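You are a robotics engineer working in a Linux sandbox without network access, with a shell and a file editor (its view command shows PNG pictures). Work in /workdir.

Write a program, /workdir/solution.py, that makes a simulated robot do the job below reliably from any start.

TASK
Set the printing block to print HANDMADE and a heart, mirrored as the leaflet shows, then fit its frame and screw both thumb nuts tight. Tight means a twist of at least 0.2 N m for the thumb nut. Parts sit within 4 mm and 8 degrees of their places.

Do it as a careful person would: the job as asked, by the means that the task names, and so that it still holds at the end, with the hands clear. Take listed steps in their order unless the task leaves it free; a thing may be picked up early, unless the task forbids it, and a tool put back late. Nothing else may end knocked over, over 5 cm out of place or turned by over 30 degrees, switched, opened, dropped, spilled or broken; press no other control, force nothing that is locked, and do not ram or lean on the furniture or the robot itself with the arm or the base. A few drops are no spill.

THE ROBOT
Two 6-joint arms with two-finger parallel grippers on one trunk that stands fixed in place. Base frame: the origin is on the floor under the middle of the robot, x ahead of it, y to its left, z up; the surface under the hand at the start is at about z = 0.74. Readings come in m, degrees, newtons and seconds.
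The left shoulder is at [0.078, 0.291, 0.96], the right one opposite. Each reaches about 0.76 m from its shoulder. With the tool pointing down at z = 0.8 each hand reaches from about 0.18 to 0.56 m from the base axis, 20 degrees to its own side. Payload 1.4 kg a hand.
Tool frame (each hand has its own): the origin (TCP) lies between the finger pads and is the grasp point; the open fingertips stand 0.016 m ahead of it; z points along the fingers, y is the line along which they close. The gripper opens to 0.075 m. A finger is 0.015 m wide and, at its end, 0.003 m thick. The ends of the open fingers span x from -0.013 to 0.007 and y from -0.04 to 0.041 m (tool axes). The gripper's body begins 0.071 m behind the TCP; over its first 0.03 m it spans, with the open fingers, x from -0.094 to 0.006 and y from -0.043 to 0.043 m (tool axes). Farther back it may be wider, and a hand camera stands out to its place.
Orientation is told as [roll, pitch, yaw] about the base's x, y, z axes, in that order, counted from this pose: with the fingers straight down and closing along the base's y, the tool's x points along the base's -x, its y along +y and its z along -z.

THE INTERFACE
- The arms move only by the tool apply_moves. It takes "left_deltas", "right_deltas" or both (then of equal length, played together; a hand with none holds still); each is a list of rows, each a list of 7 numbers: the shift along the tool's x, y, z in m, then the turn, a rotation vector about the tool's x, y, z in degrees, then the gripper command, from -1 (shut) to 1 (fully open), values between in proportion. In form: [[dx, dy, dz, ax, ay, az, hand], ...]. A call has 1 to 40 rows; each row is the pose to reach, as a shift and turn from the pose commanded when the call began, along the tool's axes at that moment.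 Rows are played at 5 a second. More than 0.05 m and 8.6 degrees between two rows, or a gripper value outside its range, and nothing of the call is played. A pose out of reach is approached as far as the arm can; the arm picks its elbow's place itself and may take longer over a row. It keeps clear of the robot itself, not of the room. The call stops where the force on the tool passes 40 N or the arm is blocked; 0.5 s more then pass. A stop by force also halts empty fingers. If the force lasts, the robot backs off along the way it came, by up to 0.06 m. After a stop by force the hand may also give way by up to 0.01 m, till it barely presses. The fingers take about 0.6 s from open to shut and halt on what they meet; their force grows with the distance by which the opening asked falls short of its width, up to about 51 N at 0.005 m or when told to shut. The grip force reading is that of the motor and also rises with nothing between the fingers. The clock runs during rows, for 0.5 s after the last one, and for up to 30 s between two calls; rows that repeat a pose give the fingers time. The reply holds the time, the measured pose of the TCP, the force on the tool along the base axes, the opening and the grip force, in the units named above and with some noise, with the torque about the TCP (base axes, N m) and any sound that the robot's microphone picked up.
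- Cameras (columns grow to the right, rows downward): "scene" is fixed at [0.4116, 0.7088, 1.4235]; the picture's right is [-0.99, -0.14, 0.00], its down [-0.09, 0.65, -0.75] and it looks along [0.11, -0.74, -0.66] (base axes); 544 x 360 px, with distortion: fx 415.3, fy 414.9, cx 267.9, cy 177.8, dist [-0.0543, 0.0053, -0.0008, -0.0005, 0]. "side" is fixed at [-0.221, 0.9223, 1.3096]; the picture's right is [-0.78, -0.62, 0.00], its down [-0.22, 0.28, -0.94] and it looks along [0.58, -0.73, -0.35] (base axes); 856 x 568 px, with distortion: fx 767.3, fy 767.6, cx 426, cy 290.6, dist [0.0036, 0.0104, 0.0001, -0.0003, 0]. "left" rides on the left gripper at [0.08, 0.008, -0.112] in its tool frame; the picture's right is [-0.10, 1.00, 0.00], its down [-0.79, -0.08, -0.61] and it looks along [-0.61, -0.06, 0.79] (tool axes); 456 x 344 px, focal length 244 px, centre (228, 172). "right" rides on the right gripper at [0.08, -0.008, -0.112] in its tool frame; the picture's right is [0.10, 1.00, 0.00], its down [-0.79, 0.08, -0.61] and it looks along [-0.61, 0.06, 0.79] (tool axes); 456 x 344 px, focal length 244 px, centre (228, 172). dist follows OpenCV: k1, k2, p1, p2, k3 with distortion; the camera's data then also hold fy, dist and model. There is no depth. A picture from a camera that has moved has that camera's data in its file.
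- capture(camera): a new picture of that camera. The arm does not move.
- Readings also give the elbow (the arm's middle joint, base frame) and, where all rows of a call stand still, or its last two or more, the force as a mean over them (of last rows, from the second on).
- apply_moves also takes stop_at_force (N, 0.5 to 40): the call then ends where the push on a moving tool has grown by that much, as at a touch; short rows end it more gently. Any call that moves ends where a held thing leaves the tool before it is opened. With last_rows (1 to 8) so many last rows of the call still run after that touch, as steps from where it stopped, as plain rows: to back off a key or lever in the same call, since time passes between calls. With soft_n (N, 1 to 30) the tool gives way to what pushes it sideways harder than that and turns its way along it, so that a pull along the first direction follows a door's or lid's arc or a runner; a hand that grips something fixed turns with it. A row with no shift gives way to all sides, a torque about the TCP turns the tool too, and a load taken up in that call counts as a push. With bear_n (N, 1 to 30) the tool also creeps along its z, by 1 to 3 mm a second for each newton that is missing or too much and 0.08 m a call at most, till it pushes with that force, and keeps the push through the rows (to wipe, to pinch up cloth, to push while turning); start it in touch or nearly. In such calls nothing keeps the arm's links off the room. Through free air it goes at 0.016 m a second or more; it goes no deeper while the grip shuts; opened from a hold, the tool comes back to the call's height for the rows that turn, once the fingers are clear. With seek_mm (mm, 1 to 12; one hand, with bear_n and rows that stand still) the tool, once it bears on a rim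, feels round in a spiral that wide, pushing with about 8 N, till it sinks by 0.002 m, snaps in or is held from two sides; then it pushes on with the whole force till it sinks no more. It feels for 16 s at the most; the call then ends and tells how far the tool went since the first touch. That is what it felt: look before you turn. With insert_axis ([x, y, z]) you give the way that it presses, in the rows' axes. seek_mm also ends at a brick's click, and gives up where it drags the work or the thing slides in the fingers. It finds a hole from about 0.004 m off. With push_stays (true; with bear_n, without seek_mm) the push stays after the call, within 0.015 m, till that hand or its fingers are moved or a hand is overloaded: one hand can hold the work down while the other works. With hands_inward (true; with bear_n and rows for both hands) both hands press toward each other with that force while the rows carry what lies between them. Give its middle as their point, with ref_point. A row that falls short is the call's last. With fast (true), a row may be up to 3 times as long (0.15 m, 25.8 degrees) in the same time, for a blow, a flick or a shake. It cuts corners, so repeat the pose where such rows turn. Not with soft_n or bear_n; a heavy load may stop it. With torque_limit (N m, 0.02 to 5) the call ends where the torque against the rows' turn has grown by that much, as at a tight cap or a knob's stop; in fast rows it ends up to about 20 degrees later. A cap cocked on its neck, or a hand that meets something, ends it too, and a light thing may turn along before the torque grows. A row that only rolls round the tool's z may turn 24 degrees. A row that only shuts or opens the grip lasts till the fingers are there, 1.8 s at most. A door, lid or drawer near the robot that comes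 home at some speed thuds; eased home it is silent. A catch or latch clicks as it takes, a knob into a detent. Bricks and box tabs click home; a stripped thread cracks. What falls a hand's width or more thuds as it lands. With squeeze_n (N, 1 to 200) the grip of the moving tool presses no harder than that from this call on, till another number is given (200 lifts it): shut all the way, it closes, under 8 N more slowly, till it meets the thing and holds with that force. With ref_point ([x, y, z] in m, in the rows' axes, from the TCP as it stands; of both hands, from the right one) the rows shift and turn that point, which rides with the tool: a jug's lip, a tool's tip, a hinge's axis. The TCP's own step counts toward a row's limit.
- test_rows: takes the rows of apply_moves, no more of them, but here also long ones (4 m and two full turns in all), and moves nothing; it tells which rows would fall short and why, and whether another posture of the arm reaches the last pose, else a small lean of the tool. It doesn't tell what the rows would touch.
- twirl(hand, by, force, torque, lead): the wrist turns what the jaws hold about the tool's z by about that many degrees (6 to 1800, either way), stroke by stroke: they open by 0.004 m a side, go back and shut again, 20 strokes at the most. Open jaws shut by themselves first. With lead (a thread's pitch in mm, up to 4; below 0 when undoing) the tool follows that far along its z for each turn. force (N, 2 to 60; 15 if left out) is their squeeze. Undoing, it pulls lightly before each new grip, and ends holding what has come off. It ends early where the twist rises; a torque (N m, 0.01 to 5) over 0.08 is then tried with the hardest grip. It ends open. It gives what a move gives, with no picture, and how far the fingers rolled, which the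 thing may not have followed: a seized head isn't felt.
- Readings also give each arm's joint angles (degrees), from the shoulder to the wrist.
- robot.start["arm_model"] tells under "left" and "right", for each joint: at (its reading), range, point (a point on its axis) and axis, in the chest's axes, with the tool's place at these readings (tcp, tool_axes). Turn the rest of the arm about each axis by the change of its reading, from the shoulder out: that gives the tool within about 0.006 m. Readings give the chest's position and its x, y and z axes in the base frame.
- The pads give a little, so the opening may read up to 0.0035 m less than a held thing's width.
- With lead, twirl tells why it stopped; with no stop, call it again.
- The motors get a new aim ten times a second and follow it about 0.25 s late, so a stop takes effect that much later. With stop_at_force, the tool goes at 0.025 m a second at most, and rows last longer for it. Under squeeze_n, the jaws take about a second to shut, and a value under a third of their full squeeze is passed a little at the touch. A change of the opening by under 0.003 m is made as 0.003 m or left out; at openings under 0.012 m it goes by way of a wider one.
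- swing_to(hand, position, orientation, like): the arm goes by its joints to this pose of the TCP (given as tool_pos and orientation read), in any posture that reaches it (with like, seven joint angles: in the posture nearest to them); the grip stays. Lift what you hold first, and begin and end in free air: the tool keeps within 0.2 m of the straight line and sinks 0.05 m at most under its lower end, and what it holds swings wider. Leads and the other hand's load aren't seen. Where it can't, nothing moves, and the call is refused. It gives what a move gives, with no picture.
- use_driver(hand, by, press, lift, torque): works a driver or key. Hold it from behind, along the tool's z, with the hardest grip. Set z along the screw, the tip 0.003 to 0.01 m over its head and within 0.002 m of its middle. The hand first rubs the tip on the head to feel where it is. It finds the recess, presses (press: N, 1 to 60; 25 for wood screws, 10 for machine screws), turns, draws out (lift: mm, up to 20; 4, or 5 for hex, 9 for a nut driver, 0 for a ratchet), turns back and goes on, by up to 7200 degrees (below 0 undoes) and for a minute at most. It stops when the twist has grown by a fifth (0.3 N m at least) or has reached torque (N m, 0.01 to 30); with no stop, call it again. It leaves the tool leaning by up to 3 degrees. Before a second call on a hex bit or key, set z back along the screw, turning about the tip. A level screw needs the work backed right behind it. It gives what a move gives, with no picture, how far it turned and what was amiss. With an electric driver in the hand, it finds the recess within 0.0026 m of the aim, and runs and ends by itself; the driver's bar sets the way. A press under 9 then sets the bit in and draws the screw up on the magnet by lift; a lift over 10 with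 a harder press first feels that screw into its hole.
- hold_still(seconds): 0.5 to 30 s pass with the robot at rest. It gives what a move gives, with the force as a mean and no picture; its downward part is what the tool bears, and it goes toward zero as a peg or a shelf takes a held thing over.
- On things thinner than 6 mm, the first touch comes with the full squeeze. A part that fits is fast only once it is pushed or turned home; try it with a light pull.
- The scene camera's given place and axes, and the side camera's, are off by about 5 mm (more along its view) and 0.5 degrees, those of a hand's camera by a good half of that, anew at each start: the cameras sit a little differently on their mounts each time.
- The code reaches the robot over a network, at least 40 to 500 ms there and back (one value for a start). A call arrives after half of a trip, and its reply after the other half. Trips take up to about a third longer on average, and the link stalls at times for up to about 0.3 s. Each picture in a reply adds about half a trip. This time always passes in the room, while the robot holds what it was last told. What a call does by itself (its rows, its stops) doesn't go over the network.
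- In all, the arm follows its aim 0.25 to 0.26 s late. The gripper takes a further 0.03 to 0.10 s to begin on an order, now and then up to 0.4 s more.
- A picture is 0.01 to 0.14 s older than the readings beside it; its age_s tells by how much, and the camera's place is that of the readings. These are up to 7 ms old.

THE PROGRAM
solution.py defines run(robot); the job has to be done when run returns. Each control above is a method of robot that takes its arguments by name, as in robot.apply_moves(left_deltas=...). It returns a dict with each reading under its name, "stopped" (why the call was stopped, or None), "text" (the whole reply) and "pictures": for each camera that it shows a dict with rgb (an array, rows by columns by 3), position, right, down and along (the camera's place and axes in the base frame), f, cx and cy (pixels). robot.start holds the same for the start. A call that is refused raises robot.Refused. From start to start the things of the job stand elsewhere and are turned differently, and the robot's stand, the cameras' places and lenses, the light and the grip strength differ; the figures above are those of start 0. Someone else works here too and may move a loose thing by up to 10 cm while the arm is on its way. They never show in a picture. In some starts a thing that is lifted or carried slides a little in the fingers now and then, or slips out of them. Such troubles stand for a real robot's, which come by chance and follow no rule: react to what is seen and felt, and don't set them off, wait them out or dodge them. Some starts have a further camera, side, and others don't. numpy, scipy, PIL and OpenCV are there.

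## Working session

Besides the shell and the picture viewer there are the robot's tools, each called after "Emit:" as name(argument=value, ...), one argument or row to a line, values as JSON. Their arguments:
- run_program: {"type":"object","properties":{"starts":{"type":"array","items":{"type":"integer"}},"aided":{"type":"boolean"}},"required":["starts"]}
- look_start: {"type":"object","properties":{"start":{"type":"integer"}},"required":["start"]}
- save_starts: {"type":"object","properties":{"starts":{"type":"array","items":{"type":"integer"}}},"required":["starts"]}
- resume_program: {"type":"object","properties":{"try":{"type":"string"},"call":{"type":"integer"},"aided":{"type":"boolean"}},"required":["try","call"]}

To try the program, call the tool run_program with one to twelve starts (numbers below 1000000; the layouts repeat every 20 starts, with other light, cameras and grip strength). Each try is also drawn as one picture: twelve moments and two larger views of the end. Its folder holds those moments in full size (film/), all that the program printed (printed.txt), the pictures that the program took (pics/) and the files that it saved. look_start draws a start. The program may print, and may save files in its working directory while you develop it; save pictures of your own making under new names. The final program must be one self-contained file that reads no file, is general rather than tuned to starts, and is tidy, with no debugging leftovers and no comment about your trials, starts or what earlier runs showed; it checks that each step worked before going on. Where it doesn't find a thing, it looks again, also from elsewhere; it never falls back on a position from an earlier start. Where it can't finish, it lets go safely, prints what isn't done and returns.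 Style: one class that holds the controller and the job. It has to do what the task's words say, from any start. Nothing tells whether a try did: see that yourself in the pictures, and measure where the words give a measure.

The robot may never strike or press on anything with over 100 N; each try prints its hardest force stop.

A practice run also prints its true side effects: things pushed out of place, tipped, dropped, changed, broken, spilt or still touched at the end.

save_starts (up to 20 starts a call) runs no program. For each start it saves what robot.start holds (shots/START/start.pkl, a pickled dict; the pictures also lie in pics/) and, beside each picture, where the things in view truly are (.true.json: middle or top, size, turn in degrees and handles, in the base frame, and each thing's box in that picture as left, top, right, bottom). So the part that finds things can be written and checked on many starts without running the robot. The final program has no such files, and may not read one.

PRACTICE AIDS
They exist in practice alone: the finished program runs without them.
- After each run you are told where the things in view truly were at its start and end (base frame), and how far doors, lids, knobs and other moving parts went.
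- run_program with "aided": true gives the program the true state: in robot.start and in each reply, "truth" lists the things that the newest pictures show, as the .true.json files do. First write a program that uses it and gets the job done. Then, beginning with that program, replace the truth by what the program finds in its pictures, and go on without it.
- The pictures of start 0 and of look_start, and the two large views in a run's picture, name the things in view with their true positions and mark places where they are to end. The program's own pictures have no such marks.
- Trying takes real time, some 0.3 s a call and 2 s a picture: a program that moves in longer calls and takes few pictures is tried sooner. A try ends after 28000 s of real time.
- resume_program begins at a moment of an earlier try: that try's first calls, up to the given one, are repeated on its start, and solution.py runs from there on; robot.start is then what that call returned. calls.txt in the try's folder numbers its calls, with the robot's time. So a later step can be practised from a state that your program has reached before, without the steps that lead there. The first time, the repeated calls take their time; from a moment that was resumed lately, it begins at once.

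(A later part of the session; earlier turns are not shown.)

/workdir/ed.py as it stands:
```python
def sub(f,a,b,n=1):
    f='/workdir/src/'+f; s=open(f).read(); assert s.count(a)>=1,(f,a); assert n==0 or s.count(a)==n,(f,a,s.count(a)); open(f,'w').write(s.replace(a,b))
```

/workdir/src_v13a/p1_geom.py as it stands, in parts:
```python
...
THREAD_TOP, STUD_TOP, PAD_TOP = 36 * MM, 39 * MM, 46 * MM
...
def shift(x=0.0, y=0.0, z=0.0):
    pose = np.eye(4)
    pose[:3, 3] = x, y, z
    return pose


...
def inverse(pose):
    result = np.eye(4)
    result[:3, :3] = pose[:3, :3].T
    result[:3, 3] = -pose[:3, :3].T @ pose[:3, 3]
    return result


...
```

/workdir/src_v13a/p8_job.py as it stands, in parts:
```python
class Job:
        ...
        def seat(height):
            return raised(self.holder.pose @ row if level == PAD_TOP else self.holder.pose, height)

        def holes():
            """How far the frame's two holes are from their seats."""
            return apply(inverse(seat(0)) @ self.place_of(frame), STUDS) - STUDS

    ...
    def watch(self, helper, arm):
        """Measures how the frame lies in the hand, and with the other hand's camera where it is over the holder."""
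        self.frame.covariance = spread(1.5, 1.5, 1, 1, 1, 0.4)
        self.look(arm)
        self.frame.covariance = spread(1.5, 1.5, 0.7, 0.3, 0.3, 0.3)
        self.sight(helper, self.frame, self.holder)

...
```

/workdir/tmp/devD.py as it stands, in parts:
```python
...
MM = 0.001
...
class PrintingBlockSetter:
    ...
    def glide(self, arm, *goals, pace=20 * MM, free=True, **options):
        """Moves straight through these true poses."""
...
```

```bash
cd /workdir && cat src/p8_job.py
```

```text
class Job:
    # ------------------------------------------------------------------ searching

    def survey(self):
        """Looks over the whole board, each half with the hand on that side."""
        for arm in self.arms:
            for x, y, distance in (-80, 120, 0.13), (-30, 215, 0.11), (45, 215, 0.09):
                self.inspect(apply(self.board.pose, (x * MM, y * MM * arm.side, 0)), distance, (0,), [arm])

    def viewpoint(self, arm, points, distance, headings, leans=VIEW_LEANS, busy=None):
        """The cost and the pose of this arm's best view of one of these points from this far, clear of a busy hand."""
        poses = np.array([shift(*point) @ hand_pose((0, 0, 0), heading, lean, 0, (10, 0, distance / MM))
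                          for point, heading, lean in product(points, headings, leans)])
        costs = self.strain(arm, poses, 0.01) + 2 * poses[:, 2, :3] @ (-0.33, 0, 0.94)
        costs += 0.1 * poses[:, 0, 0] + 0.3 * arm.parked
        if busy:
            gaps = self.hand_gaps(poses, busy)
            costs += np.where(gaps > 25 * MM, np.exp(-gaps / (30 * MM)), np.inf)
        return costs.min(), poses[np.argmin(costs)]

    def inspect(self, point, distance, headings=range(-90, 91, 30), arms=None, leans=VIEW_LEANS):
        """Looks at a point from about this far above, with the empty hand that suits best. Returns the view, if any."""
        views = [(*self.viewpoint(arm, [point], distance, headings, leans), arm)
                 for arm in arms or self.arms if not arm.held]
        cost, pose, arm = min(views, key=lambda entry: entry[0], default=(np.inf, None, None))
        if np.isinf(cost):
            return None
        arm.grip = FULL_OPENING
        self.travel(arm, pose)
        return self.look(arm, search=True)

    def search_nearby(self, leans=VIEW_LEANS):
        """Looks where the lost things were last, and closely at the blocks whose letters are unread."""
        for body in list(self.bodies):
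            if body.lost or body.kind == "block" and not body.sureness:
                point = self.place_of(body)[:3, 3] * [1, 1, 0] + [0, 0, 30 * MM]
                self.inspect(point, 0.11 if body.lost else 0.06, leans=leans)

    def search_from_afar(self):
        """Checks the map with the fixed camera while both arms are parked, and looks closely at what it lacks."""
        for arm in self.arms:
            self.park(arm)
        view = self.make_view(self.capture("scene"), self.scene_camera, np.eye(4))
        self.register_anew(view)
        for kind in ("holder", "frame"):
            self.add_strays(view, kind)
        for pixel in [pixel for kind in ("block", "nut") for pixel in self.stray_blobs(view, self.scene(), kind)[:3]]:
            self.inspect(self.ground_point(view, pixel, 20 * MM), 0.11)

    def seek(self, find, name):
        """Searches in one way after another until find() gives something."""
        for search in self.search_nearby, self.search_from_afar, self.survey, partial(self.search_nearby, SLANTED):
            if not find():
                search()
        if not find():
            raise Trouble(f"the {name} is not found")
        return find()

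    def approach(self, arm, goal, body):
        """Travels to the pose goal() near the holder and looks at this thing; again if the goal has moved."""
        for _ in range(3):
            aimed = goal()
            self.travel(arm, aimed)
            self.sight(arm, body, self.holder)
            if np.linalg.norm(step_to(aimed, goal())[:3]) < 8 * MM:
                return
        raise Trouble("the holder does not stay in its place")

    def other(self, arm):
        return self.arms[arm is self.arms[0]]

    # ------------------------------------------------------------------ the type

    def row(self):
        """The blocks that stand in the slot, from the robot's right to its left."""
        blocks = [block for block in self.of_kind("block") if block.parent is self.holder]
        return sorted(blocks, key=lambda block: block.pose[1, 3])

    def block_in(self, number):
        """The right block, if it stands in the slot at about this place."""
        return next((block for block in self.row() if block.letter == TYPE[number]
                     and abs(block.pose[1, 3] - PLACES[number][1, 3]) < 8 * MM), None)

    def block_in_way(self, number):
        """The last of the blocks that are in or over the slot from this place on."""
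        places = {block: apply(inverse(self.holder.pose) @ self.place_of(block), block.shape.middle) / MM
                  for block in self.of_kind("block")}
        set_before = [self.block_in(before) for before in range(number)]
        first = PLACES[number][1, 3] / MM - 8
        return max((block for block, (x, y, _) in places.items() if abs(x) < 32 and first < y < 128
                    and block not in set_before), key=lambda block: places[block][1], default=None)

    def overhang(self, number):
        """How far the block before this place reaches into it."""
        before = self.block_in(number - 1) if number else None
        return max(0.0, (before.pose - PLACES[number - 1])[1, 3]) if before else 0.0

    def loose_block(self, letter):
        """A block with this letter, or else one that has fallen over, so that its letter can't be read."""
        blocks = [block for block in self.of_kind("block") if block.parent is None
                  and (block.letter == letter if block.sureness else tilt_of(block.pose) > 25 * DEG)]
        return max(blocks, key=lambda block: (block.sureness > 0, block.pose[1, 3]), default=None)

    def set_block(self, number):
        """Brings the next block to its place; one that is in the way or has fallen over is first stood on the board."""
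        in_way = self.block_in_way(number)
        block = in_way or self.seek(lambda: self.loose_block(TYPE[number]), f"{TYPE[number]} block")
        self.row_checked = False
        goal = self.holder.pose @ shift(0, self.overhang(number)) @ PLACES[number]
        arm = self.fetch(block, [goal], direct=block.sureness > 0 and not in_way)
        if arm:
            self.insert(arm, number)

    def insert(self, arm, number):
        """Pushes the row up from its open end, dips one edge of the foot into the slot,
        slides it to the wall, and lowers the block along that wall."""
        block, along = arm.held, {0: 1.5, len(TYPE) - 1: -1.6}.get(number, -0.4)
        beside = 9 + self.overhang(number) / MM if number else 0.0

        def tool(x, y, z, pitch=0.0):
            """The tool's pose with the block this far from the slot's mouth (mm) and its near edge dipped (degrees)."""
            mouth = raised(PLACES[number], HOLDER_TOP - SLOT_FLOOR)
            offset = shift(x * MM, (y + along) * MM, z * MM) @ turn(0, -pitch * DEG, 0)
            return self.holder.pose @ mouth @ offset @ inverse(block.pose)

        self.approach(arm, lambda: tool(2, beside, 38, 10), block)
        for _ in range(4):
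            if number and finger_margin(inverse(block.pose)) < 0.7 * MM:
                raise Trouble("the fingers would catch the next block")
            self.settle(arm, tool(2.5, beside, 10, 15), 2.5 * MM)
            self.sight(arm, block, self.holder)
            self.glide(arm, tool(3, 0, 6, 15), tool(3, 0, -0.3, 15), tool(-4, 0, -1.2, 15), tool(-4, 0, -3.2, 9),
                       tool(-3, 0, -8, 4), pace=4 * MM, free=False)
            if step_to(tool(0, 0, -8, 4), arm.hand.pose)[2] < 3.5 * MM:
                break
            self.glide(arm, tool(0, 1, 10, 4), pace=6 * MM, free=False)
            self.sight(arm, block, self.holder)
        else:
            raise Trouble("the block did not enter the slot")
        self.glide(arm, tool(0, 0, -12.7), pace=4 * MM, free=False)
        self.release(arm, shift(0, (inverse(self.holder.pose) @ self.place_of(block))[1, 3], SLOT_FLOOR), self.holder)
        block.shape, block.covariance = SHAPES["type"], None
        self.close_up_row(block)
        view = self.look(arm)
        if any(other.shown and not other.agreement for other in self.row()):
            self.check_row()
        elif view.fitted:
            self.close_up_row(block)

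    def close_up_row(self, pusher):
        """Moves the blocks of the map's row as far as this one must have pushed them."""
        row = self.row()
        middle = row.index(pusher)
        for side, blocks in (-1, row[middle::-1]), (1, row[middle:]):
            for inner, outer in zip(blocks, blocks[1:]):
                reach = max(side * outer.pose[1, 3], side * inner.pose[1, 3] + BLOCK_WIDTH)
                outer.pose = shift(0, side * reach, SLOT_FLOOR)

    def read_row(self):
        """Reads the row from the robot's side, where a block's height and its place along the slot show apart.
        Returns the last view and the blocks that none of the views showed at their places."""
        view, doubtful = None, {block: number for number in range(len(TYPE)) if (block := self.block_in(number))}
        for distance, heading in (0.07, 0), (0.05, 20), (0.09, -20):
            seen = self.inspect(apply(self.holder.pose, (0, 0, PAD_TOP)), distance, (heading,))
            if seen and seen.fitted:
                view = seen
                doubtful = {block: number for block, number in doubtful.items()
                            if not block.agreement or abs(block.pose[1, 3] - PLACES[number][1, 3]) > 3.6 * MM}
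                if not doubtful:
                    break
        if not view:
            raise Trouble("there is no view of the row")
        return view, list(doubtful)

    def check_row(self):
        """Blocks that don't stand right count as loose again, and so will be set anew."""
        view, wrong = self.read_row()
        for block in wrong:
            self.reparent(block, None, None)
            block.shape, block.sureness = SHAPES["block"], 0.0
            self.refit(view, block, spread(2, 3, 5, 4, 4, 2))
            if self.coverage(view, self.scene(), block)[0] < 0:
                self.lose(block)
        if wrong:
            raise Trouble("a block does not stand right")
        self.row_checked = True

    # ------------------------------------------------------------------ the frame

    def fit_frame(self):
        frame = self.seek(lambda: None if self.frame.lost else self.frame, "frame")
        frame.pose = frame.pose @ turn(0, 0, np.pi * (frame.pose[0, 0] < 0))
        holes = apply(inverse(self.holder.pose) @ frame.pose, STUDS) - STUDS
        if np.abs(holes[:, :2]).max() < 2 * MM and holes[:, 2].max() < FRAME_TOP:
            frame.pose, frame.parent = shift(0, 0, HOLDER_TOP), self.holder
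        elif arm := self.fetch(frame, [raised(self.holder.pose, HOLDER_TOP)], 14 * MM):
            self.lower_frame(arm)
            self.release(arm, shift(0, 0, HOLDER_TOP), self.holder)

    def drag_stroke(self, heading, lean, tilt):
        """The tool's first and last pose in drawing the frame to its lane, as low as the things under it allow."""
        middle = apply(self.frame.pose, self.frame.shape.middle)
        aside = apply(inverse(self.holder.pose), middle)[0]
        outward, way = self.holder.pose[:3, 0] * np.sign(aside), FRAME_LANE - abs(aside)
        window = shift(*middle[:2]) @ turn(0, 0, yaw_of(self.frame.pose))
        first, last = (window @ hand_pose((0, 0, 0), heading, lean, tilt + more, FINGERTIP) for more in (0, 15))
        offsets = np.array([outward * out + [0, 0, up] for up in range(-6, 60, 2) for out in (0, 2.5, 5)]) * MM
        gaps = self.gaps(np.array([shift(*offset) @ first for offset in offsets]), skin(hand_shape(0)), self.frame)
        offset = offsets[np.argmax(gaps > min(1.2 * MM, gaps.max() - MM))]
        return np.array([shift(*offset) @ first, shift(*outward * way) @ raised(last, offset[2])])

    def drag_frame(self):
        """Draws a frame that lies against the holder away from it, with the shut fingers in its window."""
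        x, y, _ = np.abs(apply(inverse(self.holder.pose), self.frame.pose[:3, 3]))
        options = list(product(self.arms, (-90, 90), (-50, -40, -25), (0, 10)))
        costs = [self.strain(arm, self.drag_stroke(heading, lean, tilt), 55 * MM).sum() + tilt / 10 - lean / 40
                 for arm, heading, lean, tilt in options]
        if x > FRAME_LANE - 13 * MM or y > 0.15 or np.isinf(min(costs)):
            return
        arm, *posture = options[np.argmin(costs)]
        arm.grip = 30 * MM
        self.travel(arm, raised(self.drag_stroke(*posture)[0], 55 * MM))
        self.sight(arm, self.frame)
        if self.frame.agreement > 0.6:
            self.set_opening(arm, 0)
            first, last = self.drag_stroke(*posture)
            self.glide(arm, raised(first, 30 * MM), first, last, pace=6 * MM, free=False)
            self.rise(arm, HOVER)

    def press_frame(self):
        """Presses both ends of the frame down; if they are not felt at their seats, the frame counts as loose again."""
        for _ in range(2):
            heights = [self.press_end(arm) for arm in self.arms]
            if np.abs(heights).max() < 3 * MM:
                self.frame.pose, self.frame.covariance = shift(0, 0, HOLDER_TOP), spread(0.4, 0.4, 0, 0, 0, 0.2)
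                self.frame_pressed = True
                return
        self.reparent(self.frame, None, None)
        self.refit(self.look(self.arms[-1]), self.frame, spread(3, 3, 8, 3, 3, 1))
        raise Trouble("the frame does not lie flat on the holder")

    def press_end(self, arm):
        """Presses this arm's end of the frame with the shut fingers, which rub it to and fro if it hangs on the stud.
        Returns how far above its seat that end lies."""
        poses = np.array([hand_pose((0, 90 * arm.side, FRAME_TOP / MM), heading, -20, 0, FINGERTIP)
                          for heading in range(-60, 61, 30)])
        pose = poses[np.argmin(self.strain(arm, self.holder.pose @ poses))]
        arm.grip = 0
        self.approach(arm, lambda: self.holder.pose @ raised(pose, 25 * MM), self.holder)
        for retries in 2, 1, 0:
            self.glide(arm, self.holder.pose @ raised(pose, -8 * MM), pace=6 * MM, free=False, stop_at_force=22)
            give = GIVE_PER_NEWTON * self.reply[arm.name + "_contact_force"][2]
            height = step_to(self.holder.pose @ pose, arm.hand.pose)[2] + give
            if height < 3 * MM or not retries:
                break
            strokes = [self.holder.pose @ shift(x, y, height - 1.5 * MM) @ pose for x, y in RUBBING]
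            self.glide(arm, *strokes, pace=6 * MM, free=False)
        self.rise(arm, HOVER)
        return height

    def lower_frame(self, arm):
        """Lets the frame down over the type and then onto the studs, with the other hand's camera watching.
        Where it is caught, it is lifted a little and aimed anew."""
        frame, level = self.frame, PAD_TOP
        row = shift(-0.3 * MM, np.mean([block.pose[1, 3] for block in self.row()]))

        def seat(height):
            return raised(self.holder.pose @ row if level == PAD_TOP else self.holder.pose, height)

        def holes():
            """How far the frame's two holes are from their seats."""
            return apply(inverse(seat(0)) @ self.place_of(frame), STUDS) - STUDS

        self.travel(arm, seat(level + 18 * MM) @ inverse(frame.pose))
        helper = self.watch_end(arm)
        self.watch(helper, arm)
        for attempt in range(30):
            self.settle(arm, seat(level + 2.5 * MM) @ inverse(frame.pose))
            self.watch(helper, arm)
            if np.linalg.norm(holes()[:, :2], axis=1).max() > (1.3 + 0.5 * (attempt % 3)) * MM:
                continue
            self.glide(arm, seat(level - 7 * MM) @ inverse(frame.pose), pace=3 * MM, free=False)
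            self.watch(helper, arm)
            if holes()[:, 2].max() < STUD_TOP - 1.8 * MM:
                return
            level = STUD_TOP if holes()[:, 2].max() < STUD_TOP + 2.5 * MM else PAD_TOP
        raise Trouble("the frame did not go onto the studs")

    def watch_end(self, arm):
        """Brings the other hand's camera to its end of the holder, and returns that arm."""
        helper = self.other(arm)
        points = apply(self.holder.pose, [(0, helper.side * y * MM, 40 * MM) for y in (115, 135, 155)])
        cost, pose = self.viewpoint(helper, points, 0.06, (-15, 0, 15), busy=arm)
        if np.isinf(cost):
            raise Trouble("the other hand has no view of the holder")
        helper.grip = FULL_OPENING
        self.cross(helper, pose)
        return helper

    def watch(self, helper, arm):
        """Measures how the frame lies in the hand, and with the other hand's camera where it is over the holder."""
        self.frame.covariance = spread(1.5, 1.5, 1, 1, 1, 0.4)
        self.look(arm)
        self.frame.covariance = spread(1.5, 1.5, 0.7, 0.3, 0.3, 0.3)
        self.sight(helper, self.frame, self.holder)

    # ------------------------------------------------------------------ the thumb nuts

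    def stud(self, arm, height=0.0):
        """The place at this height on the stud at this arm's end of the holder."""
        return self.holder.pose @ shift(0, arm.side * STUDS[0, 1], height)

    def nut_on(self, arm):
        on_holder = [nut for nut in self.of_kind("nut") if nut.parent is self.holder]
        return next((nut for nut in on_holder if nut.pose[1, 3] * arm.side > 0), None)

    def loose_nut(self, arm):
        loose = [nut for nut in self.of_kind("nut") if nut.parent is None]
        return max(loose, key=lambda nut: nut.pose[1, 3] * arm.side, default=None)

    def is_tight(self, arm):
        return self.twists[arm.name] > SURELY_TIGHT

    def start_nut(self, arm):
        """Sets a nut on this arm's stud, aiming anew until the stud's tip has entered it."""
        if self.of_kind("nut", lost=True):
            self.search_nearby()
        nut = self.seek(lambda: self.nut_on(arm) or self.loose_nut(arm), "thumb nut")
        turns = np.array([turn(0, 0, yaw * DEG) for yaw in range(0, 360, 30)])
        if nut.parent or not self.fetch(nut, list(self.stud(arm, STUD_TOP) @ turns), 10 * MM, arm):
            return
        heading = turns[np.argmin(self.strain(arm, self.stud(arm, STUD_TOP) @ turns @ inverse(nut.pose)))]

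        def tool(height):
            return self.stud(arm, STUD_TOP + height * MM) @ heading @ inverse(nut.pose)

        self.approach(arm, lambda: tool(14), nut)
        for _ in range(6):
            self.settle(arm, tool(3))
            self.glide(arm, tool(-5), pace=3 * MM, free=False)
            self.sight(arm, nut, self.holder)
            places = [self.place_of(nut)[:3, 3], self.stud(arm, THREAD_TOP)[:3, 3]]
            seen, wanted = apply(inverse(arm.hand.pose @ arm.mount), places)
            if np.linalg.norm(seen * wanted[2] / seen[2] - wanted) < 1.3 * MM and abs(seen[2] - wanted[2]) < 4.5 * MM:
                self.release(arm, shift(0, arm.side * STUDS[0, 1], THREAD_TOP), self.holder)
                self.sight(arm, nut)
                return
            if nut.agreement < 0.45:
                raise Trouble("the nut has tilted in the fingers")
        raise Trouble("the nut did not go onto its stud")

    def widest_stroke(self, arm):
        """The tool's first and last pose, seen from the stud, in the longest clockwise stroke that the arm can make."""
        poses = np.array([[hand_pose((0, 0, 50.5), heading, lean) for heading in range(180, -180, -10)]
                          for lean in (0, -10, -20)])
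        strains = self.strain(arm, self.stud(arm) @ poses, 20 * MM)
        for count in range(18, 5, -1):
            costs = np.array([np.convolve(row, np.ones(count), "valid") for row in strains])
            if np.isfinite(costs.min()):
                lean, first = np.unravel_index(np.argmin(costs), costs.shape)
                return poses[lean, first], poses[lean, first + count - 1]
        raise Trouble("the arm has no room to turn the nut")

    def hold_holder(self, arm):
        """Grips the holder at this arm's end and presses it down, so that it can't turn."""
        pose = hand_pose((0, 99 * arm.side, 10), -90 * arm.side, -25, 0, FINGERTIP)
        arm.grip = FULL_OPENING
        self.cross(arm, self.holder.pose @ raised(pose, HOVER))
        self.sight(arm, self.holder)
        self.settle(arm, self.holder.pose @ pose)
        self.close_on(arm, self.holder, 60 * MM, 45)
        self.glide(arm, self.holder.pose @ raised(pose, -6 * MM), free=False)

    def tighten(self, arm):
        """Turns the nut down stroke by stroke with a light grip, and at its seat twists it with the hardest one.
        Between two strokes the hand turns back above the nut and is aimed anew."""
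        nut, (first, last), snug, height = self.nut_on(arm), self.widest_stroke(arm), False, np.inf
        arm.grip = NUT_WIDTH + 2 * FINGER_ROOM
        for pose in last, first:
            self.approach(arm, lambda pose=pose: self.stud(arm, 20 * MM) @ pose, self.holder)
        self.hold_holder(self.other(arm))
        for _ in range(40):
            self.sight(arm, self.holder)
            snug, height = snug or nut.pose[2, 3] > height - 0.15 * MM, nut.pose[2, 3]
            self.settle(arm, self.stud(arm) @ first, 2.5 * MM)
            if snug and height < FRAME_TOP + 1.5 * MM:
                self.twists[arm.name] = self.twist(arm, nut, first)
            else:
                self.stroke(arm, nut, last)
            snug = bool(self.reply["stopped"]) or self.twists[arm.name] > 0.12
            self.set_opening(arm, NUT_WIDTH + 2 * FINGER_ROOM)
            self.rise(arm, 20 * MM)
            if self.is_tight(arm):
                return
            self.glide(arm, self.stud(arm, 20 * MM) @ first, pace=65 * MM, fast=True)
        raise Trouble("the nut does not get tight")

    def stroke(self, arm, nut, end):
        """Turns the nut with a light grip until the tool has this pose or the nut is snug."""
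        start = arm.hand.pose
        self.close_on(arm, nut, NUT_WIDTH, 22)
        self.glide(arm, self.stud(arm) @ end, pace=65 * MM, free=False, fast=True, torque_limit=0.15)
        sunk = THREAD_PITCH * abs(step_to(start, arm.hand.pose)[5]) / (2 * np.pi)
        nut.pose = raised(nut.pose, -np.clip(nut.pose[2, 3] - FRAME_TOP, 0, sunk))

    def twist(self, arm, nut, start):
        """Turns the nut on in small steps until it is well tight. Returns the twist beyond the wrist's own friction."""
        def torque_at(angle):
            self.glide(arm, self.stud(arm) @ turn(0, 0, -angle * DEG) @ start, pace=12 * MM, free=False)
            return self.reply[arm.name + "_ft_torque"][2]

        friction, largest = np.mean([torque_at(3), torque_at(6)]), 0.0
        self.close_on(arm, nut, NUT_WIDTH, 200)
        for angle in range(10, 47, 4):
            largest = max(largest, torque_at(angle) - friction)
            if largest > WELL_TIGHT:
                break
        return largest

    # ------------------------------------------------------------------ the whole job

    def check_result(self):
        if self.read_row()[1]:
            raise Trouble("the type does not read right")
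        self.result_checked = True

    def open_steps(self):
        """The steps that remain, in their order: what each is called, and what does it."""
        framed = self.frame.parent is self.holder
        steps = [("find the holder", not self.holder.lost, partial(self.seek, lambda: not self.holder.lost, "holder"))]
        steps += [(f"set the {letter} in place {number + 1}", framed or self.block_in(number),
                   partial(self.set_block, number)) for number, letter in enumerate(TYPE)]
        steps += [("check the row", self.row_checked, self.check_row), ("fit the frame", framed, self.fit_frame),
                  ("press the frame down", self.frame_pressed, self.press_frame)]
        steps += [(f"set the {arm.name} nut on its stud", self.nut_on(arm) or self.is_tight(arm),
                   partial(self.start_nut, arm)) for arm in self.arms]
        steps += [(f"screw the {arm.name} nut tight", self.is_tight(arm), partial(self.tighten, arm))
                  for arm in self.arms]
        steps += [("check the finished block", self.result_checked, self.check_result)]
        return [(name, action) for name, done, action in steps if not done]

    def free_hands(self):
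        """Gets each hand empty and up, wherever the last step has left it."""
        for arm in self.arms:
            if arm.held:
                self.rise(arm, HOVER)
            elif arm.hand.pose[2, 3] < TRAVEL_HEIGHT:
                if arm.grip < arm.opening - 3 * MM or arm.opening < 15 * MM:
                    self.set_opening(arm, max(arm.opening + 2 * FINGER_ROOM, 30 * MM))
                self.rise(arm, HOVER)
        for arm in self.arms:
            if arm.held:
                self.seek(lambda: not self.holder.lost, "holder")
                self.put_down(arm, self.nearest_spot(arm))

    def attempt(self, name, *actions):
        """Does these actions in turn. Returns whether all went well."""
        try:
            for action in actions:
                action()
        except (Trouble, self.robot.Refused, ValueError, IndexError, cv2.error) as trouble:
            self.report(name, trouble)
            return False
        return True

    def report(self, name, trouble):
        print(f"An attempt to {name} failed: {trouble}.")

    def work(self):
        """Does step after step. Where one keeps failing, the map is checked; in the end it is given up."""
        attempts = Counter()
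        while (steps := self.open_steps()) and attempts[steps[0][0]] < 14:
            name, action = steps[0]
            attempts[name] += 1
            checks = (self.search_from_afar, self.survey) if attempts[name] in (6, 10) else (action,)
            self.attempt(name, self.free_hands, *checks)

    def run(self):
        if self.attempt("find the kit", self.find_kit):
            self.attempt("look over the board", self.survey)
            self.work()
            self.attempt("clear the hands", self.free_hands)
            for arm in self.arms:
                self.attempt("park an arm", partial(self.park, arm))
            undone = [name for name, _ in self.open_steps()]
        else:
            undone = ["the whole job"]
        print(f"Not done: {'; '.join(undone)}." if undone else
              "The printing block is set. Twist on the nuts: {left:.2f} and {right:.2f} N m.".format(**self.twists))


def run(robot):
    PrintingBlockSetter(robot).run()
```

```bash
cd /workdir && diff -r src src_v12
```

```text
diff -r src/p3_search.py src_v12/p3_search.py
146,154d145
<     def likely_yaws(self, kind, rest, point, step):
<         """The turns in which to search for a thing that lies that way up. A frame can lean only on the holder."""
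<         half = np.arange(0, np.pi, step) - np.pi / 2
<         if abs(rest[2, 2]) > 0.9:
<             return [0.0] if kind == "nut" else half
<         if kind == "frame":
<             return half + np.pi * (apply(inverse(self.holder.pose), point)[0] < 0)
<         return np.r_[half, half + np.pi]
< 
163c154,155
<             yaws = self.likely_yaws(kind, rest, point, step)
---
>             circle_of_turns = np.pi if abs(rest[2, 2]) > 0.9 else 2 * np.pi
>             yaws = np.arange(0, circle_of_turns, step) - np.pi / 2 if kind != "nut" or abs(rest[2, 2]) < 0.9 else [0.0]
diff -r src/p5_look.py src_v12/p5_look.py
244,263d243
<     def fit_stray(self, view, kind, pixel, rests, heights):
<         """A thing of this kind that lies in one of these ways, fitted to the patch at this pixel, or None."""
<         large = kind in ("holder", "frame")
<         pose, merit = self.locate(view, self.scene(), kind, pixel, rests, heights)
<         distance = np.linalg.norm((pose - view.carrier.pose @ view.mount)[:3, 3])
<         aside = abs(apply(inverse(self.holder.pose), pose[:3, 3])[0])
<         unlikely = tilt_of(pose) > 25 * DEG and aside > 65 * MM if large else distance > 0.35
<         if merit < (0.15 if kind == "frame" else 0.25) or unlikely:
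<             return None
<         pose = pose @ turn(0, 0, np.pi * (large and pose[0, 0] < 0))
<         body = self.make_body(kind, pose, shape=self.sought_shape(kind))
<         self.fit_alone(view, body, spread(3, 3, 0, 0, 0, 10 * (kind != "nut")), (4, 3, 2), self.scene())
<         return body
< 
<     def credibility(self, body):
<         """How well a fitted thing's edges agree; less if it would cut into another thing or float without support."""
<         gap = self.gaps(body.pose[None], skin(SHAPES[body.kind]), floor=False)[0]
<         on_floor = body.pose[2, 3] < MM
<         return body.agreement - min(0.5, abs(min(gap, 0) if on_floor else gap) / (15 * MM))
< 
272,275c252,255
<             rests, heights = RESTS[kind] if lost else UPRIGHT, self.likely_heights(view, kind, pixel)
<             choices = [([rest], [height]) for rest in rests for height in heights] if large else [(rests, heights)]
<             fits = [body for choice in choices if (body := self.fit_stray(view, kind, pixel, *choice))]
<             if not fits:
---
>             heights = self.likely_heights(view, kind, pixel)
>             pose, merit = self.locate(view, self.scene(), kind, pixel, RESTS[kind] if lost else UPRIGHT, heights)
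>             distance = np.linalg.norm((pose - view.carrier.pose @ view.mount)[:3, 3])
>             if merit < (0.15 if kind == "frame" else 0.25) or not large and distance > 0.35:
277,279c257,260
<             body = max(fits, key=self.credibility)
<             unsure = body.agreement < (0.75 if large else 0.5) or large and tilt_of(body.pose) > 25 * DEG
<             if lost and unsure and kind != "holder":
---
>             pose = pose @ turn(0, 0, np.pi * (large and pose[0, 0] < 0))
>             body = self.make_body(kind, pose, shape=self.sought_shape(kind))
>             self.fit_alone(view, body, spread(3, 3, 0, 0, 0, 10 * (kind != "nut")), (4, 3, 2), self.scene())
>             if lost and body.agreement < (0.75 if large else 0.5) and kind != "holder":
```

```bash
cd /workdir && cp -r src src_v13b && python3 - <<'EOF'
from ed import sub
sub('p8_job.py','''        Where it is caught, it is lifted a little and aimed anew."""
        frame, level = self.frame, PAD_TOP
''','''        Where it is caught, it is lifted a little and aimed anew, against the way that it strayed in sinking."""
        frame, level, lead = self.frame, PAD_TOP, np.zeros(2)
''')
sub('p8_job.py','''            self.glide(arm, seat(level - 7 * MM) @ inverse(frame.pose), pace=3 * MM, free=False)
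            self.watch(helper, arm)
            if holes()[:, 2].max() < STUD_TOP - 1.8 * MM:
                return
            level = STUD_TOP if holes()[:, 2].max() < STUD_TOP + 2.5 * MM else PAD_TOP
''','''            self.glide(arm, seat(level - 7 * MM) @ shift(*lead) @ inverse(frame.pose), pace=3 * MM, free=False)
            self.watch(helper, arm)
            if holes()[:, 2].max() < STUD_TOP - 1.8 * MM:
                return
            caught_at = STUD_TOP if holes()[:, 2].max() < STUD_TOP + 2.5 * MM else PAD_TOP
            lead = np.clip(lead - holes()[:, :2].mean(axis=0) / 2, -2 * MM, 2 * MM) * (caught_at == level)
            level = caught_at
''')
EOF
cat xdrop.py; cat xd.py; grep -n "def shift" -A6 src/p1_geom.py; python3 build.py xd.py xdrop.py && python3 -c "import solution"
```

```text
class Y(X):
    """Lets go of the frame on the way (twice), then stops once it is pressed down."""
    drops=0
    def cross(s,arm,pose):
        if arm.held is s.frame and s.drops<1:
            s.drops+=1
            rng=np.random.default_rng(int(abs(s.robot.start['left_tool_pos'][0])*1e5+abs(s.robot.start['right_tool_pos'][1])*1e4))
            x=rng.choice([-28,20,28,34,40,46,90,125])*MM
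            s.say('DROP at',x)
            super().cross(arm,s.holder.pose@shift(x,rng.uniform(-8,8)*MM,rng.uniform(60,70)*MM)@turn(0,0,rng.uniform(-4,4)*DEG)@inverse(s.frame.pose))
            s.set_opening(arm,60*MM); s.set_opening(arm,0)
        super().cross(arm,pose)
    def open_steps(s):
        return [] if s.frame_pressed else super().open_steps()
def run(robot):
    np.set_printoptions(precision=2,suppress=True,linewidth=250,legacy='1.25')
    Y(robot).run()
# ---- dev wrapper: logs
import pickle, time, traceback, sys
T0=time.time()
SC=np.array([1e3,1e3,1e3,1/DEG,1/DEG,1/DEG])
class X(PrintingBlockSetter):
    def __init__(s,robot):
        s.f=open('trace.txt','w'); s.lf=open('log.pkl','wb'); s.n=0; s.npic=0; s.truth=None; super().__init__(robot)
    def snap(s):
        R=s.bodies+[a.hand for a in s.arms]+[s.scene_camera]+s.arms
        return [{k:(('ref',R.index(v)) if isinstance(v,Record) else v) for k,v in vars(r).items() if k not in('shape','tried')} for r in R]
    def restore(s,state):
        R=[Record() for _ in state]
        for r,d in zip(R,state):
            vars(r).update({k:R[v[1]] if isinstance(v,tuple) and v[:1]==('ref',) else v for k,v in d.items()})
            if 'kind' in d: r.shape=SHAPES.get(r.kind); r.tried=[]
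        s.bodies,s.scene_camera,s.arms=R[:-5],R[-3],R[-2:]; s.board,s.holder,s.frame=s.bodies[:3]
        for b in s.of_kind('block'):
            if b.parent is s.holder: b.shape=SHAPES['type']; b.covariance=None; b.pose=shift(0,b.pose[1,3],SLOT_FLOOR)
        for a in s.arms: a.hand.shape=hand_shape(max(0,round(a.opening/MM)))
    def say(s,*a): print(s.n,*a,file=s.f,flush=True)
    def take_readings(s,r):
        s.n+=1; super().take_readings(r)
    def send(s,arm,steps,**o):
        try: super().send(arm,steps,**o)
        finally: s.say('  move',arm.name[0],len(steps),'t%.0f'%s.reply['clock'],'miss',(step_to(s.true_pose(arm,arm.aim),arm.hand.pose)*SC).round(1),'open %.1f'%(arm.opening*1e3),'F',np.round(s.reply[arm.name+'_contact_force']),'Tz',s.reply[arm.name+'_ft_torque'][2],s.reply['stopped'] or '',[l for l in s.reply['text'].split('\n') if 'sound' in l or 'heard' in l] or '')
    def capture(s,name):
        r=s.robot.capture(camera=name); s.n+=1; s.npic+=1; s.pic=r['pictures'][name]; s.truth=r.get('truth'); return s.pic
    def look(s,arm,search=False):
        t=time.process_time(); p=s.true_pose(arm,arm.joints); h=arm.held and arm.held.pose; v=super().look(arm,search)
        s.say('look',s.npic,arm.name[0],v.fitted,len(v.edges.good),v.edges.good.mean().round(2),'inn',(step_to(p,arm.hand.pose)*SC).round(1),'%.1fs'%(time.process_time()-t),
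              ('held',arm.held.shown,round(arm.held.agreement,2),(step_to(h,arm.held.pose)*SC).round(1)) if arm.held else '',[(b.kind,b.letter,int(b.shown),round(float(b.agreement),2),b.lost) for b in s.bodies if b.lost or b.shown>3 and b.agreement<.6] or '')
        pickle.dump(dict(n=s.n,arm=arm.name,pic=s.pic,truth=s.truth,state=s.snap(),fitted=v.fitted),s.lf); s.lf.flush()
        return v
    def sight(s,arm,body,*more,search=False):
        try: super().sight(arm,body,*more,search=search)
        finally:
            if body.kind=='nut': s.say('NUT',s.rel(body),body.shown,round(body.agreement,2),s.tru(body),'holder',(step_to(np.eye(4),s.holder.pose)*SC).round(1)[[0,1,5]])
    def rel(s,b): return (step_to(np.eye(4),inverse(s.holder.pose)@s.place_of(b))*SC).round(1)
    def watch(s,helper,arm):
        body=arm.held; p=s.rel(body)
        try: super().watch(helper,arm)
        finally: s.say('WATCH',p,'->',s.rel(body),body.shown,round(body.agreement,2),s.tru(body))
    def tru(s,b):
        T=s.truth or []; h=[t for t in T if 'holder' in t['name']]; c=[t for t in T if b.kind in t['name']]
        if not h or not c: return ''
        t=min(c,key=lambda t:np.linalg.norm(np.array(t['centre'][:2])-s.place_of(b)[:2,3]))
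        return 'true',s.holder.pose[:3,:3].T@(np.array(t['centre'])-np.r_[h[0]['centre'][:2],BOARD_HEIGHT])*1e3,t['tilt'],t['yaw']
    def plan(s,body,goals,*a,**k):
        t=time.process_time(); r=super().plan(body,goals,*a,**k); s.say('AT',body.kind,s.rel(body),s.tru(body))
        if r is None: s.say('NO PLAN'); return r
        T=s.place_of(body)@r[1].pose
        s.say('PLAN',body.kind,body.letter,r[0].name,'psi %.0f slant %.0f tilt %.0f cost %.2f'%(yaw_of(T@DOWN)/DEG,tilt_of(T@DOWN)/DEG,np.arcsin(T[2,1])/DEG,r[1].cost),None if r[2] is None else (step_to(np.eye(4),inverse(s.holder.pose)@r[2])*SC).round(),'%.1fs'%(time.process_time()-t)); return r
    def attempt(s,name,*a):
        if s.bodies: pickle.dump(dict(n=s.n,state=s.snap(),step=True),s.lf)
        s.say('STEP',name,'t%.0f'%getattr(s,'reply',{'clock':0})['clock'],'wall %.0f'%(time.time()-T0)); return super().attempt(name,*a)
    def press_end(s,arm):
        r=super().press_end(arm); s.say('PRESS',arm.name,round(r*1e3,1),s.tru(s.frame)); return r
    def twist(s,*a):
        r=super().twist(*a); s.say('TWIST',r); return r
    def report(s,step,t):
        s.say('TROUBLE',t); super().report(step,t)
        if not isinstance(t,Trouble): traceback.print_exc(file=sys.stdout)
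    def read_row(s):
        r=super().read_row(); s.say('ROW',[(b.letter,round(b.pose[1,3]*1e3,1),round(b.agreement,2)) for b in sorted(s.of_kind('block'),key=lambda b:b.pose[1,3]) if b.parent is s.holder]); return r
def run(robot):
    np.set_printoptions(precision=2,suppress=True,linewidth=250,legacy='1.25')
    s=X(robot)
    try: s.run()
    finally:
        print('calls',s.n,'pics',s.npic,'cpu %.0f'%time.process_time())
        s.say('END',[(b.kind[0],b.letter,*(step_to(np.eye(4),inverse(s.holder.pose)@s.place_of(b))*SC).round(1)) for b in s.bodies])
31:def shift(x=0.0, y=0.0, z=0.0):
32-    pose = np.eye(4)
33-    pose[:3, 3] = x, y, z
34-    return pose
35-
36-
37-def turn(x=0.0, y=0.0, z=0.0):
```

Emit:
run_program(
  starts=[530,532],
  aided=true,
)

```text
start 530: the program ran to its end; ended at 709 s after 302 calls; force stops 0; side effects: none; picture: runs/063_start530/film.png
truly, at the start (base frame, m): type holder middle [0.478, 0.086, 0.768], turned -90.0 degrees; letter h block middle [0.558, -0.099, 0.766], turned -84.0 degrees; letter a block middle [0.488, 0.331, 0.766], turned -88.0 degrees; letter n block middle [0.558, 0.271, 0.766], turned -93.0 degrees; letter d block middle [0.418, 0.271, 0.766], turned -86.0 degrees; letter m block middle [0.488, -0.099, 0.766], turned -94.0 degrees; letter a block middle [0.488, -0.159, 0.766], turned -87.0 degrees; letter d block middle [0.558, -0.159, 0.766], turned 87.0 degrees; letter e block middle [0.418, -0.099, 0.766], turned 93.0 degrees; heart block middle [0.488, 0.271, 0.766], turned 90.0 degrees; locking frame middle [0.613, 0.086, 0.763], turned -90.0 degrees; thumb nut middle [0.405, 0.13, 0.754], turned -90.0 degrees; thumb nut middle [0.405, 0.042, 0.754], turned -90.0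 degrees; letter t block middle [0.418, 0.331, 0.766], turned -96.0 degrees; letter l block middle [0.558, 0.331, 0.766], turned -85.0 degrees; printing project board middle [0.523, 0.086, 0.751], turned -90.0 degrees
truly, at the end (base frame, m): type holder middle [0.477, 0.086, 0.768], turned -90.0 degrees; letter h block middle [0.477, 0.021, 0.778], turned -90.0 degrees; letter a block middle [0.477, 0.037, 0.778], turned -90.0 degrees; letter n block middle [0.477, 0.053, 0.778], turned -90.0 degrees; letter d block middle [0.477, 0.069, 0.778], turned -90.0 degrees; letter m block middle [0.477, 0.085, 0.778], turned -90.0 degrees; letter a block middle [0.477, 0.1, 0.778], turned -90.0 degrees; letter d block middle [0.477, 0.116, 0.778], turned -90.0 degrees; letter e block middle [0.477, 0.132, 0.778], turned -90.0 degrees; heart block middle [0.477, 0.149, 0.778], turned -90.0 degrees; locking frame middle [0.477, 0.085, 0.775], turned -90.0 degrees; thumb nut middle [0.405, 0.13, 0.754], turned -90.0 degrees; thumb nut middle [0.405, 0.042, 0.754], turned -90.0 degrees; letter t block middle [0.418, 0.331, 0.766], turned -96.0 degrees; letter k block middle [0.418, -0.159, 0.766], turned -90.0 degrees; letter l block middle [0.558, 0.331, 0.766], turned -85.0 degrees
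An attempt to fit the frame failed: the left hand lost its part.
An attempt to fit the frame failed: the frame can't be gripped where it seems to lie.
The printing block is set. Twist on the nuts: 0.00 and 0.00 N m.

start 532: the program ran to its end; ended at 848 s after 481 calls; force stops 0; side effects: none; picture: runs/063_start532/film.png
truly, at the start (base frame, m): type holder middle [0.471, 0.06, 0.768], turned -91.0 degrees; letter h block middle [0.549, -0.126, 0.766], turned -85.0 degrees; letter a block middle [0.485, 0.305, 0.766], turned -89.0 degrees; letter n block middle [0.554, 0.244, 0.766], turned -94.0 degrees; letter d block middle [0.414, 0.246, 0.766], turned -87.0 degrees; letter m block middle [0.479, -0.125, 0.766], turned -95.0 degrees; letter a block middle [0.478, -0.185, 0.766], turned -88.0 degrees; letter d block middle [0.548, -0.186, 0.766], turned 86.0 degrees; letter e block middle [0.409, -0.124, 0.766], turned 92.0 degrees; heart block middle [0.484, 0.245, 0.766], turned 89.0 degrees; locking frame middle [0.606, 0.058, 0.763], turned -91.0 degrees; thumb nut middle [0.399, 0.105, 0.754], turned -91.0 degrees; thumb nut middle [0.398, 0.017, 0.754], turned -91.0 degrees; letter t block middle [0.415, 0.306, 0.766], turned -97.0 degrees; letter l block middle [0.555, 0.304, 0.766], turned -86.0 degrees; printing project board middle [0.516, 0.059, 0.751], turned -91.0 degrees
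truly, at the end (base frame, m): type holder middle [0.471, 0.057, 0.768], turned -90.0 degrees; letter h block middle [0.47, -0.007, 0.778], turned -90.0 degrees; letter a block middle [0.47, 0.009, 0.778], turned -90.0 degrees; letter n block middle [0.47, 0.024, 0.778], turned -90.0 degrees; letter d block middle [0.47, 0.04, 0.778], turned -90.0 degrees; letter m block middle [0.47, 0.056, 0.778], turned -90.0 degrees; letter a block middle [0.471, 0.072, 0.778], turned -91.0 degrees; letter d block middle [0.471, 0.088, 0.778], turned -91.0 degrees; letter e block middle [0.471, 0.104, 0.778], turned -91.0 degrees; heart block middle [0.471, 0.119, 0.778], turned -91.0 degrees; locking frame middle [0.471, 0.057, 0.775], turned -90.0 degrees; thumb nut middle [0.399, 0.105, 0.754], turned -91.0 degrees; thumb nut middle [0.398, 0.017, 0.754], turned -91.0 degrees; letter t block middle [0.415, 0.305, 0.766], turned -97.0 degrees; letter k block middle [0.408, -0.185, 0.766], turned -91.0 degrees; letter l block middle [0.555, 0.303, 0.766], turned -86.0 degrees
An attempt to fit the frame failed: the left hand lost its part.
An attempt to fit the frame failed: the frame did not go onto the studs.
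The printing block is set. Twist on the nuts: 0.00 and 0.00 N m.
```

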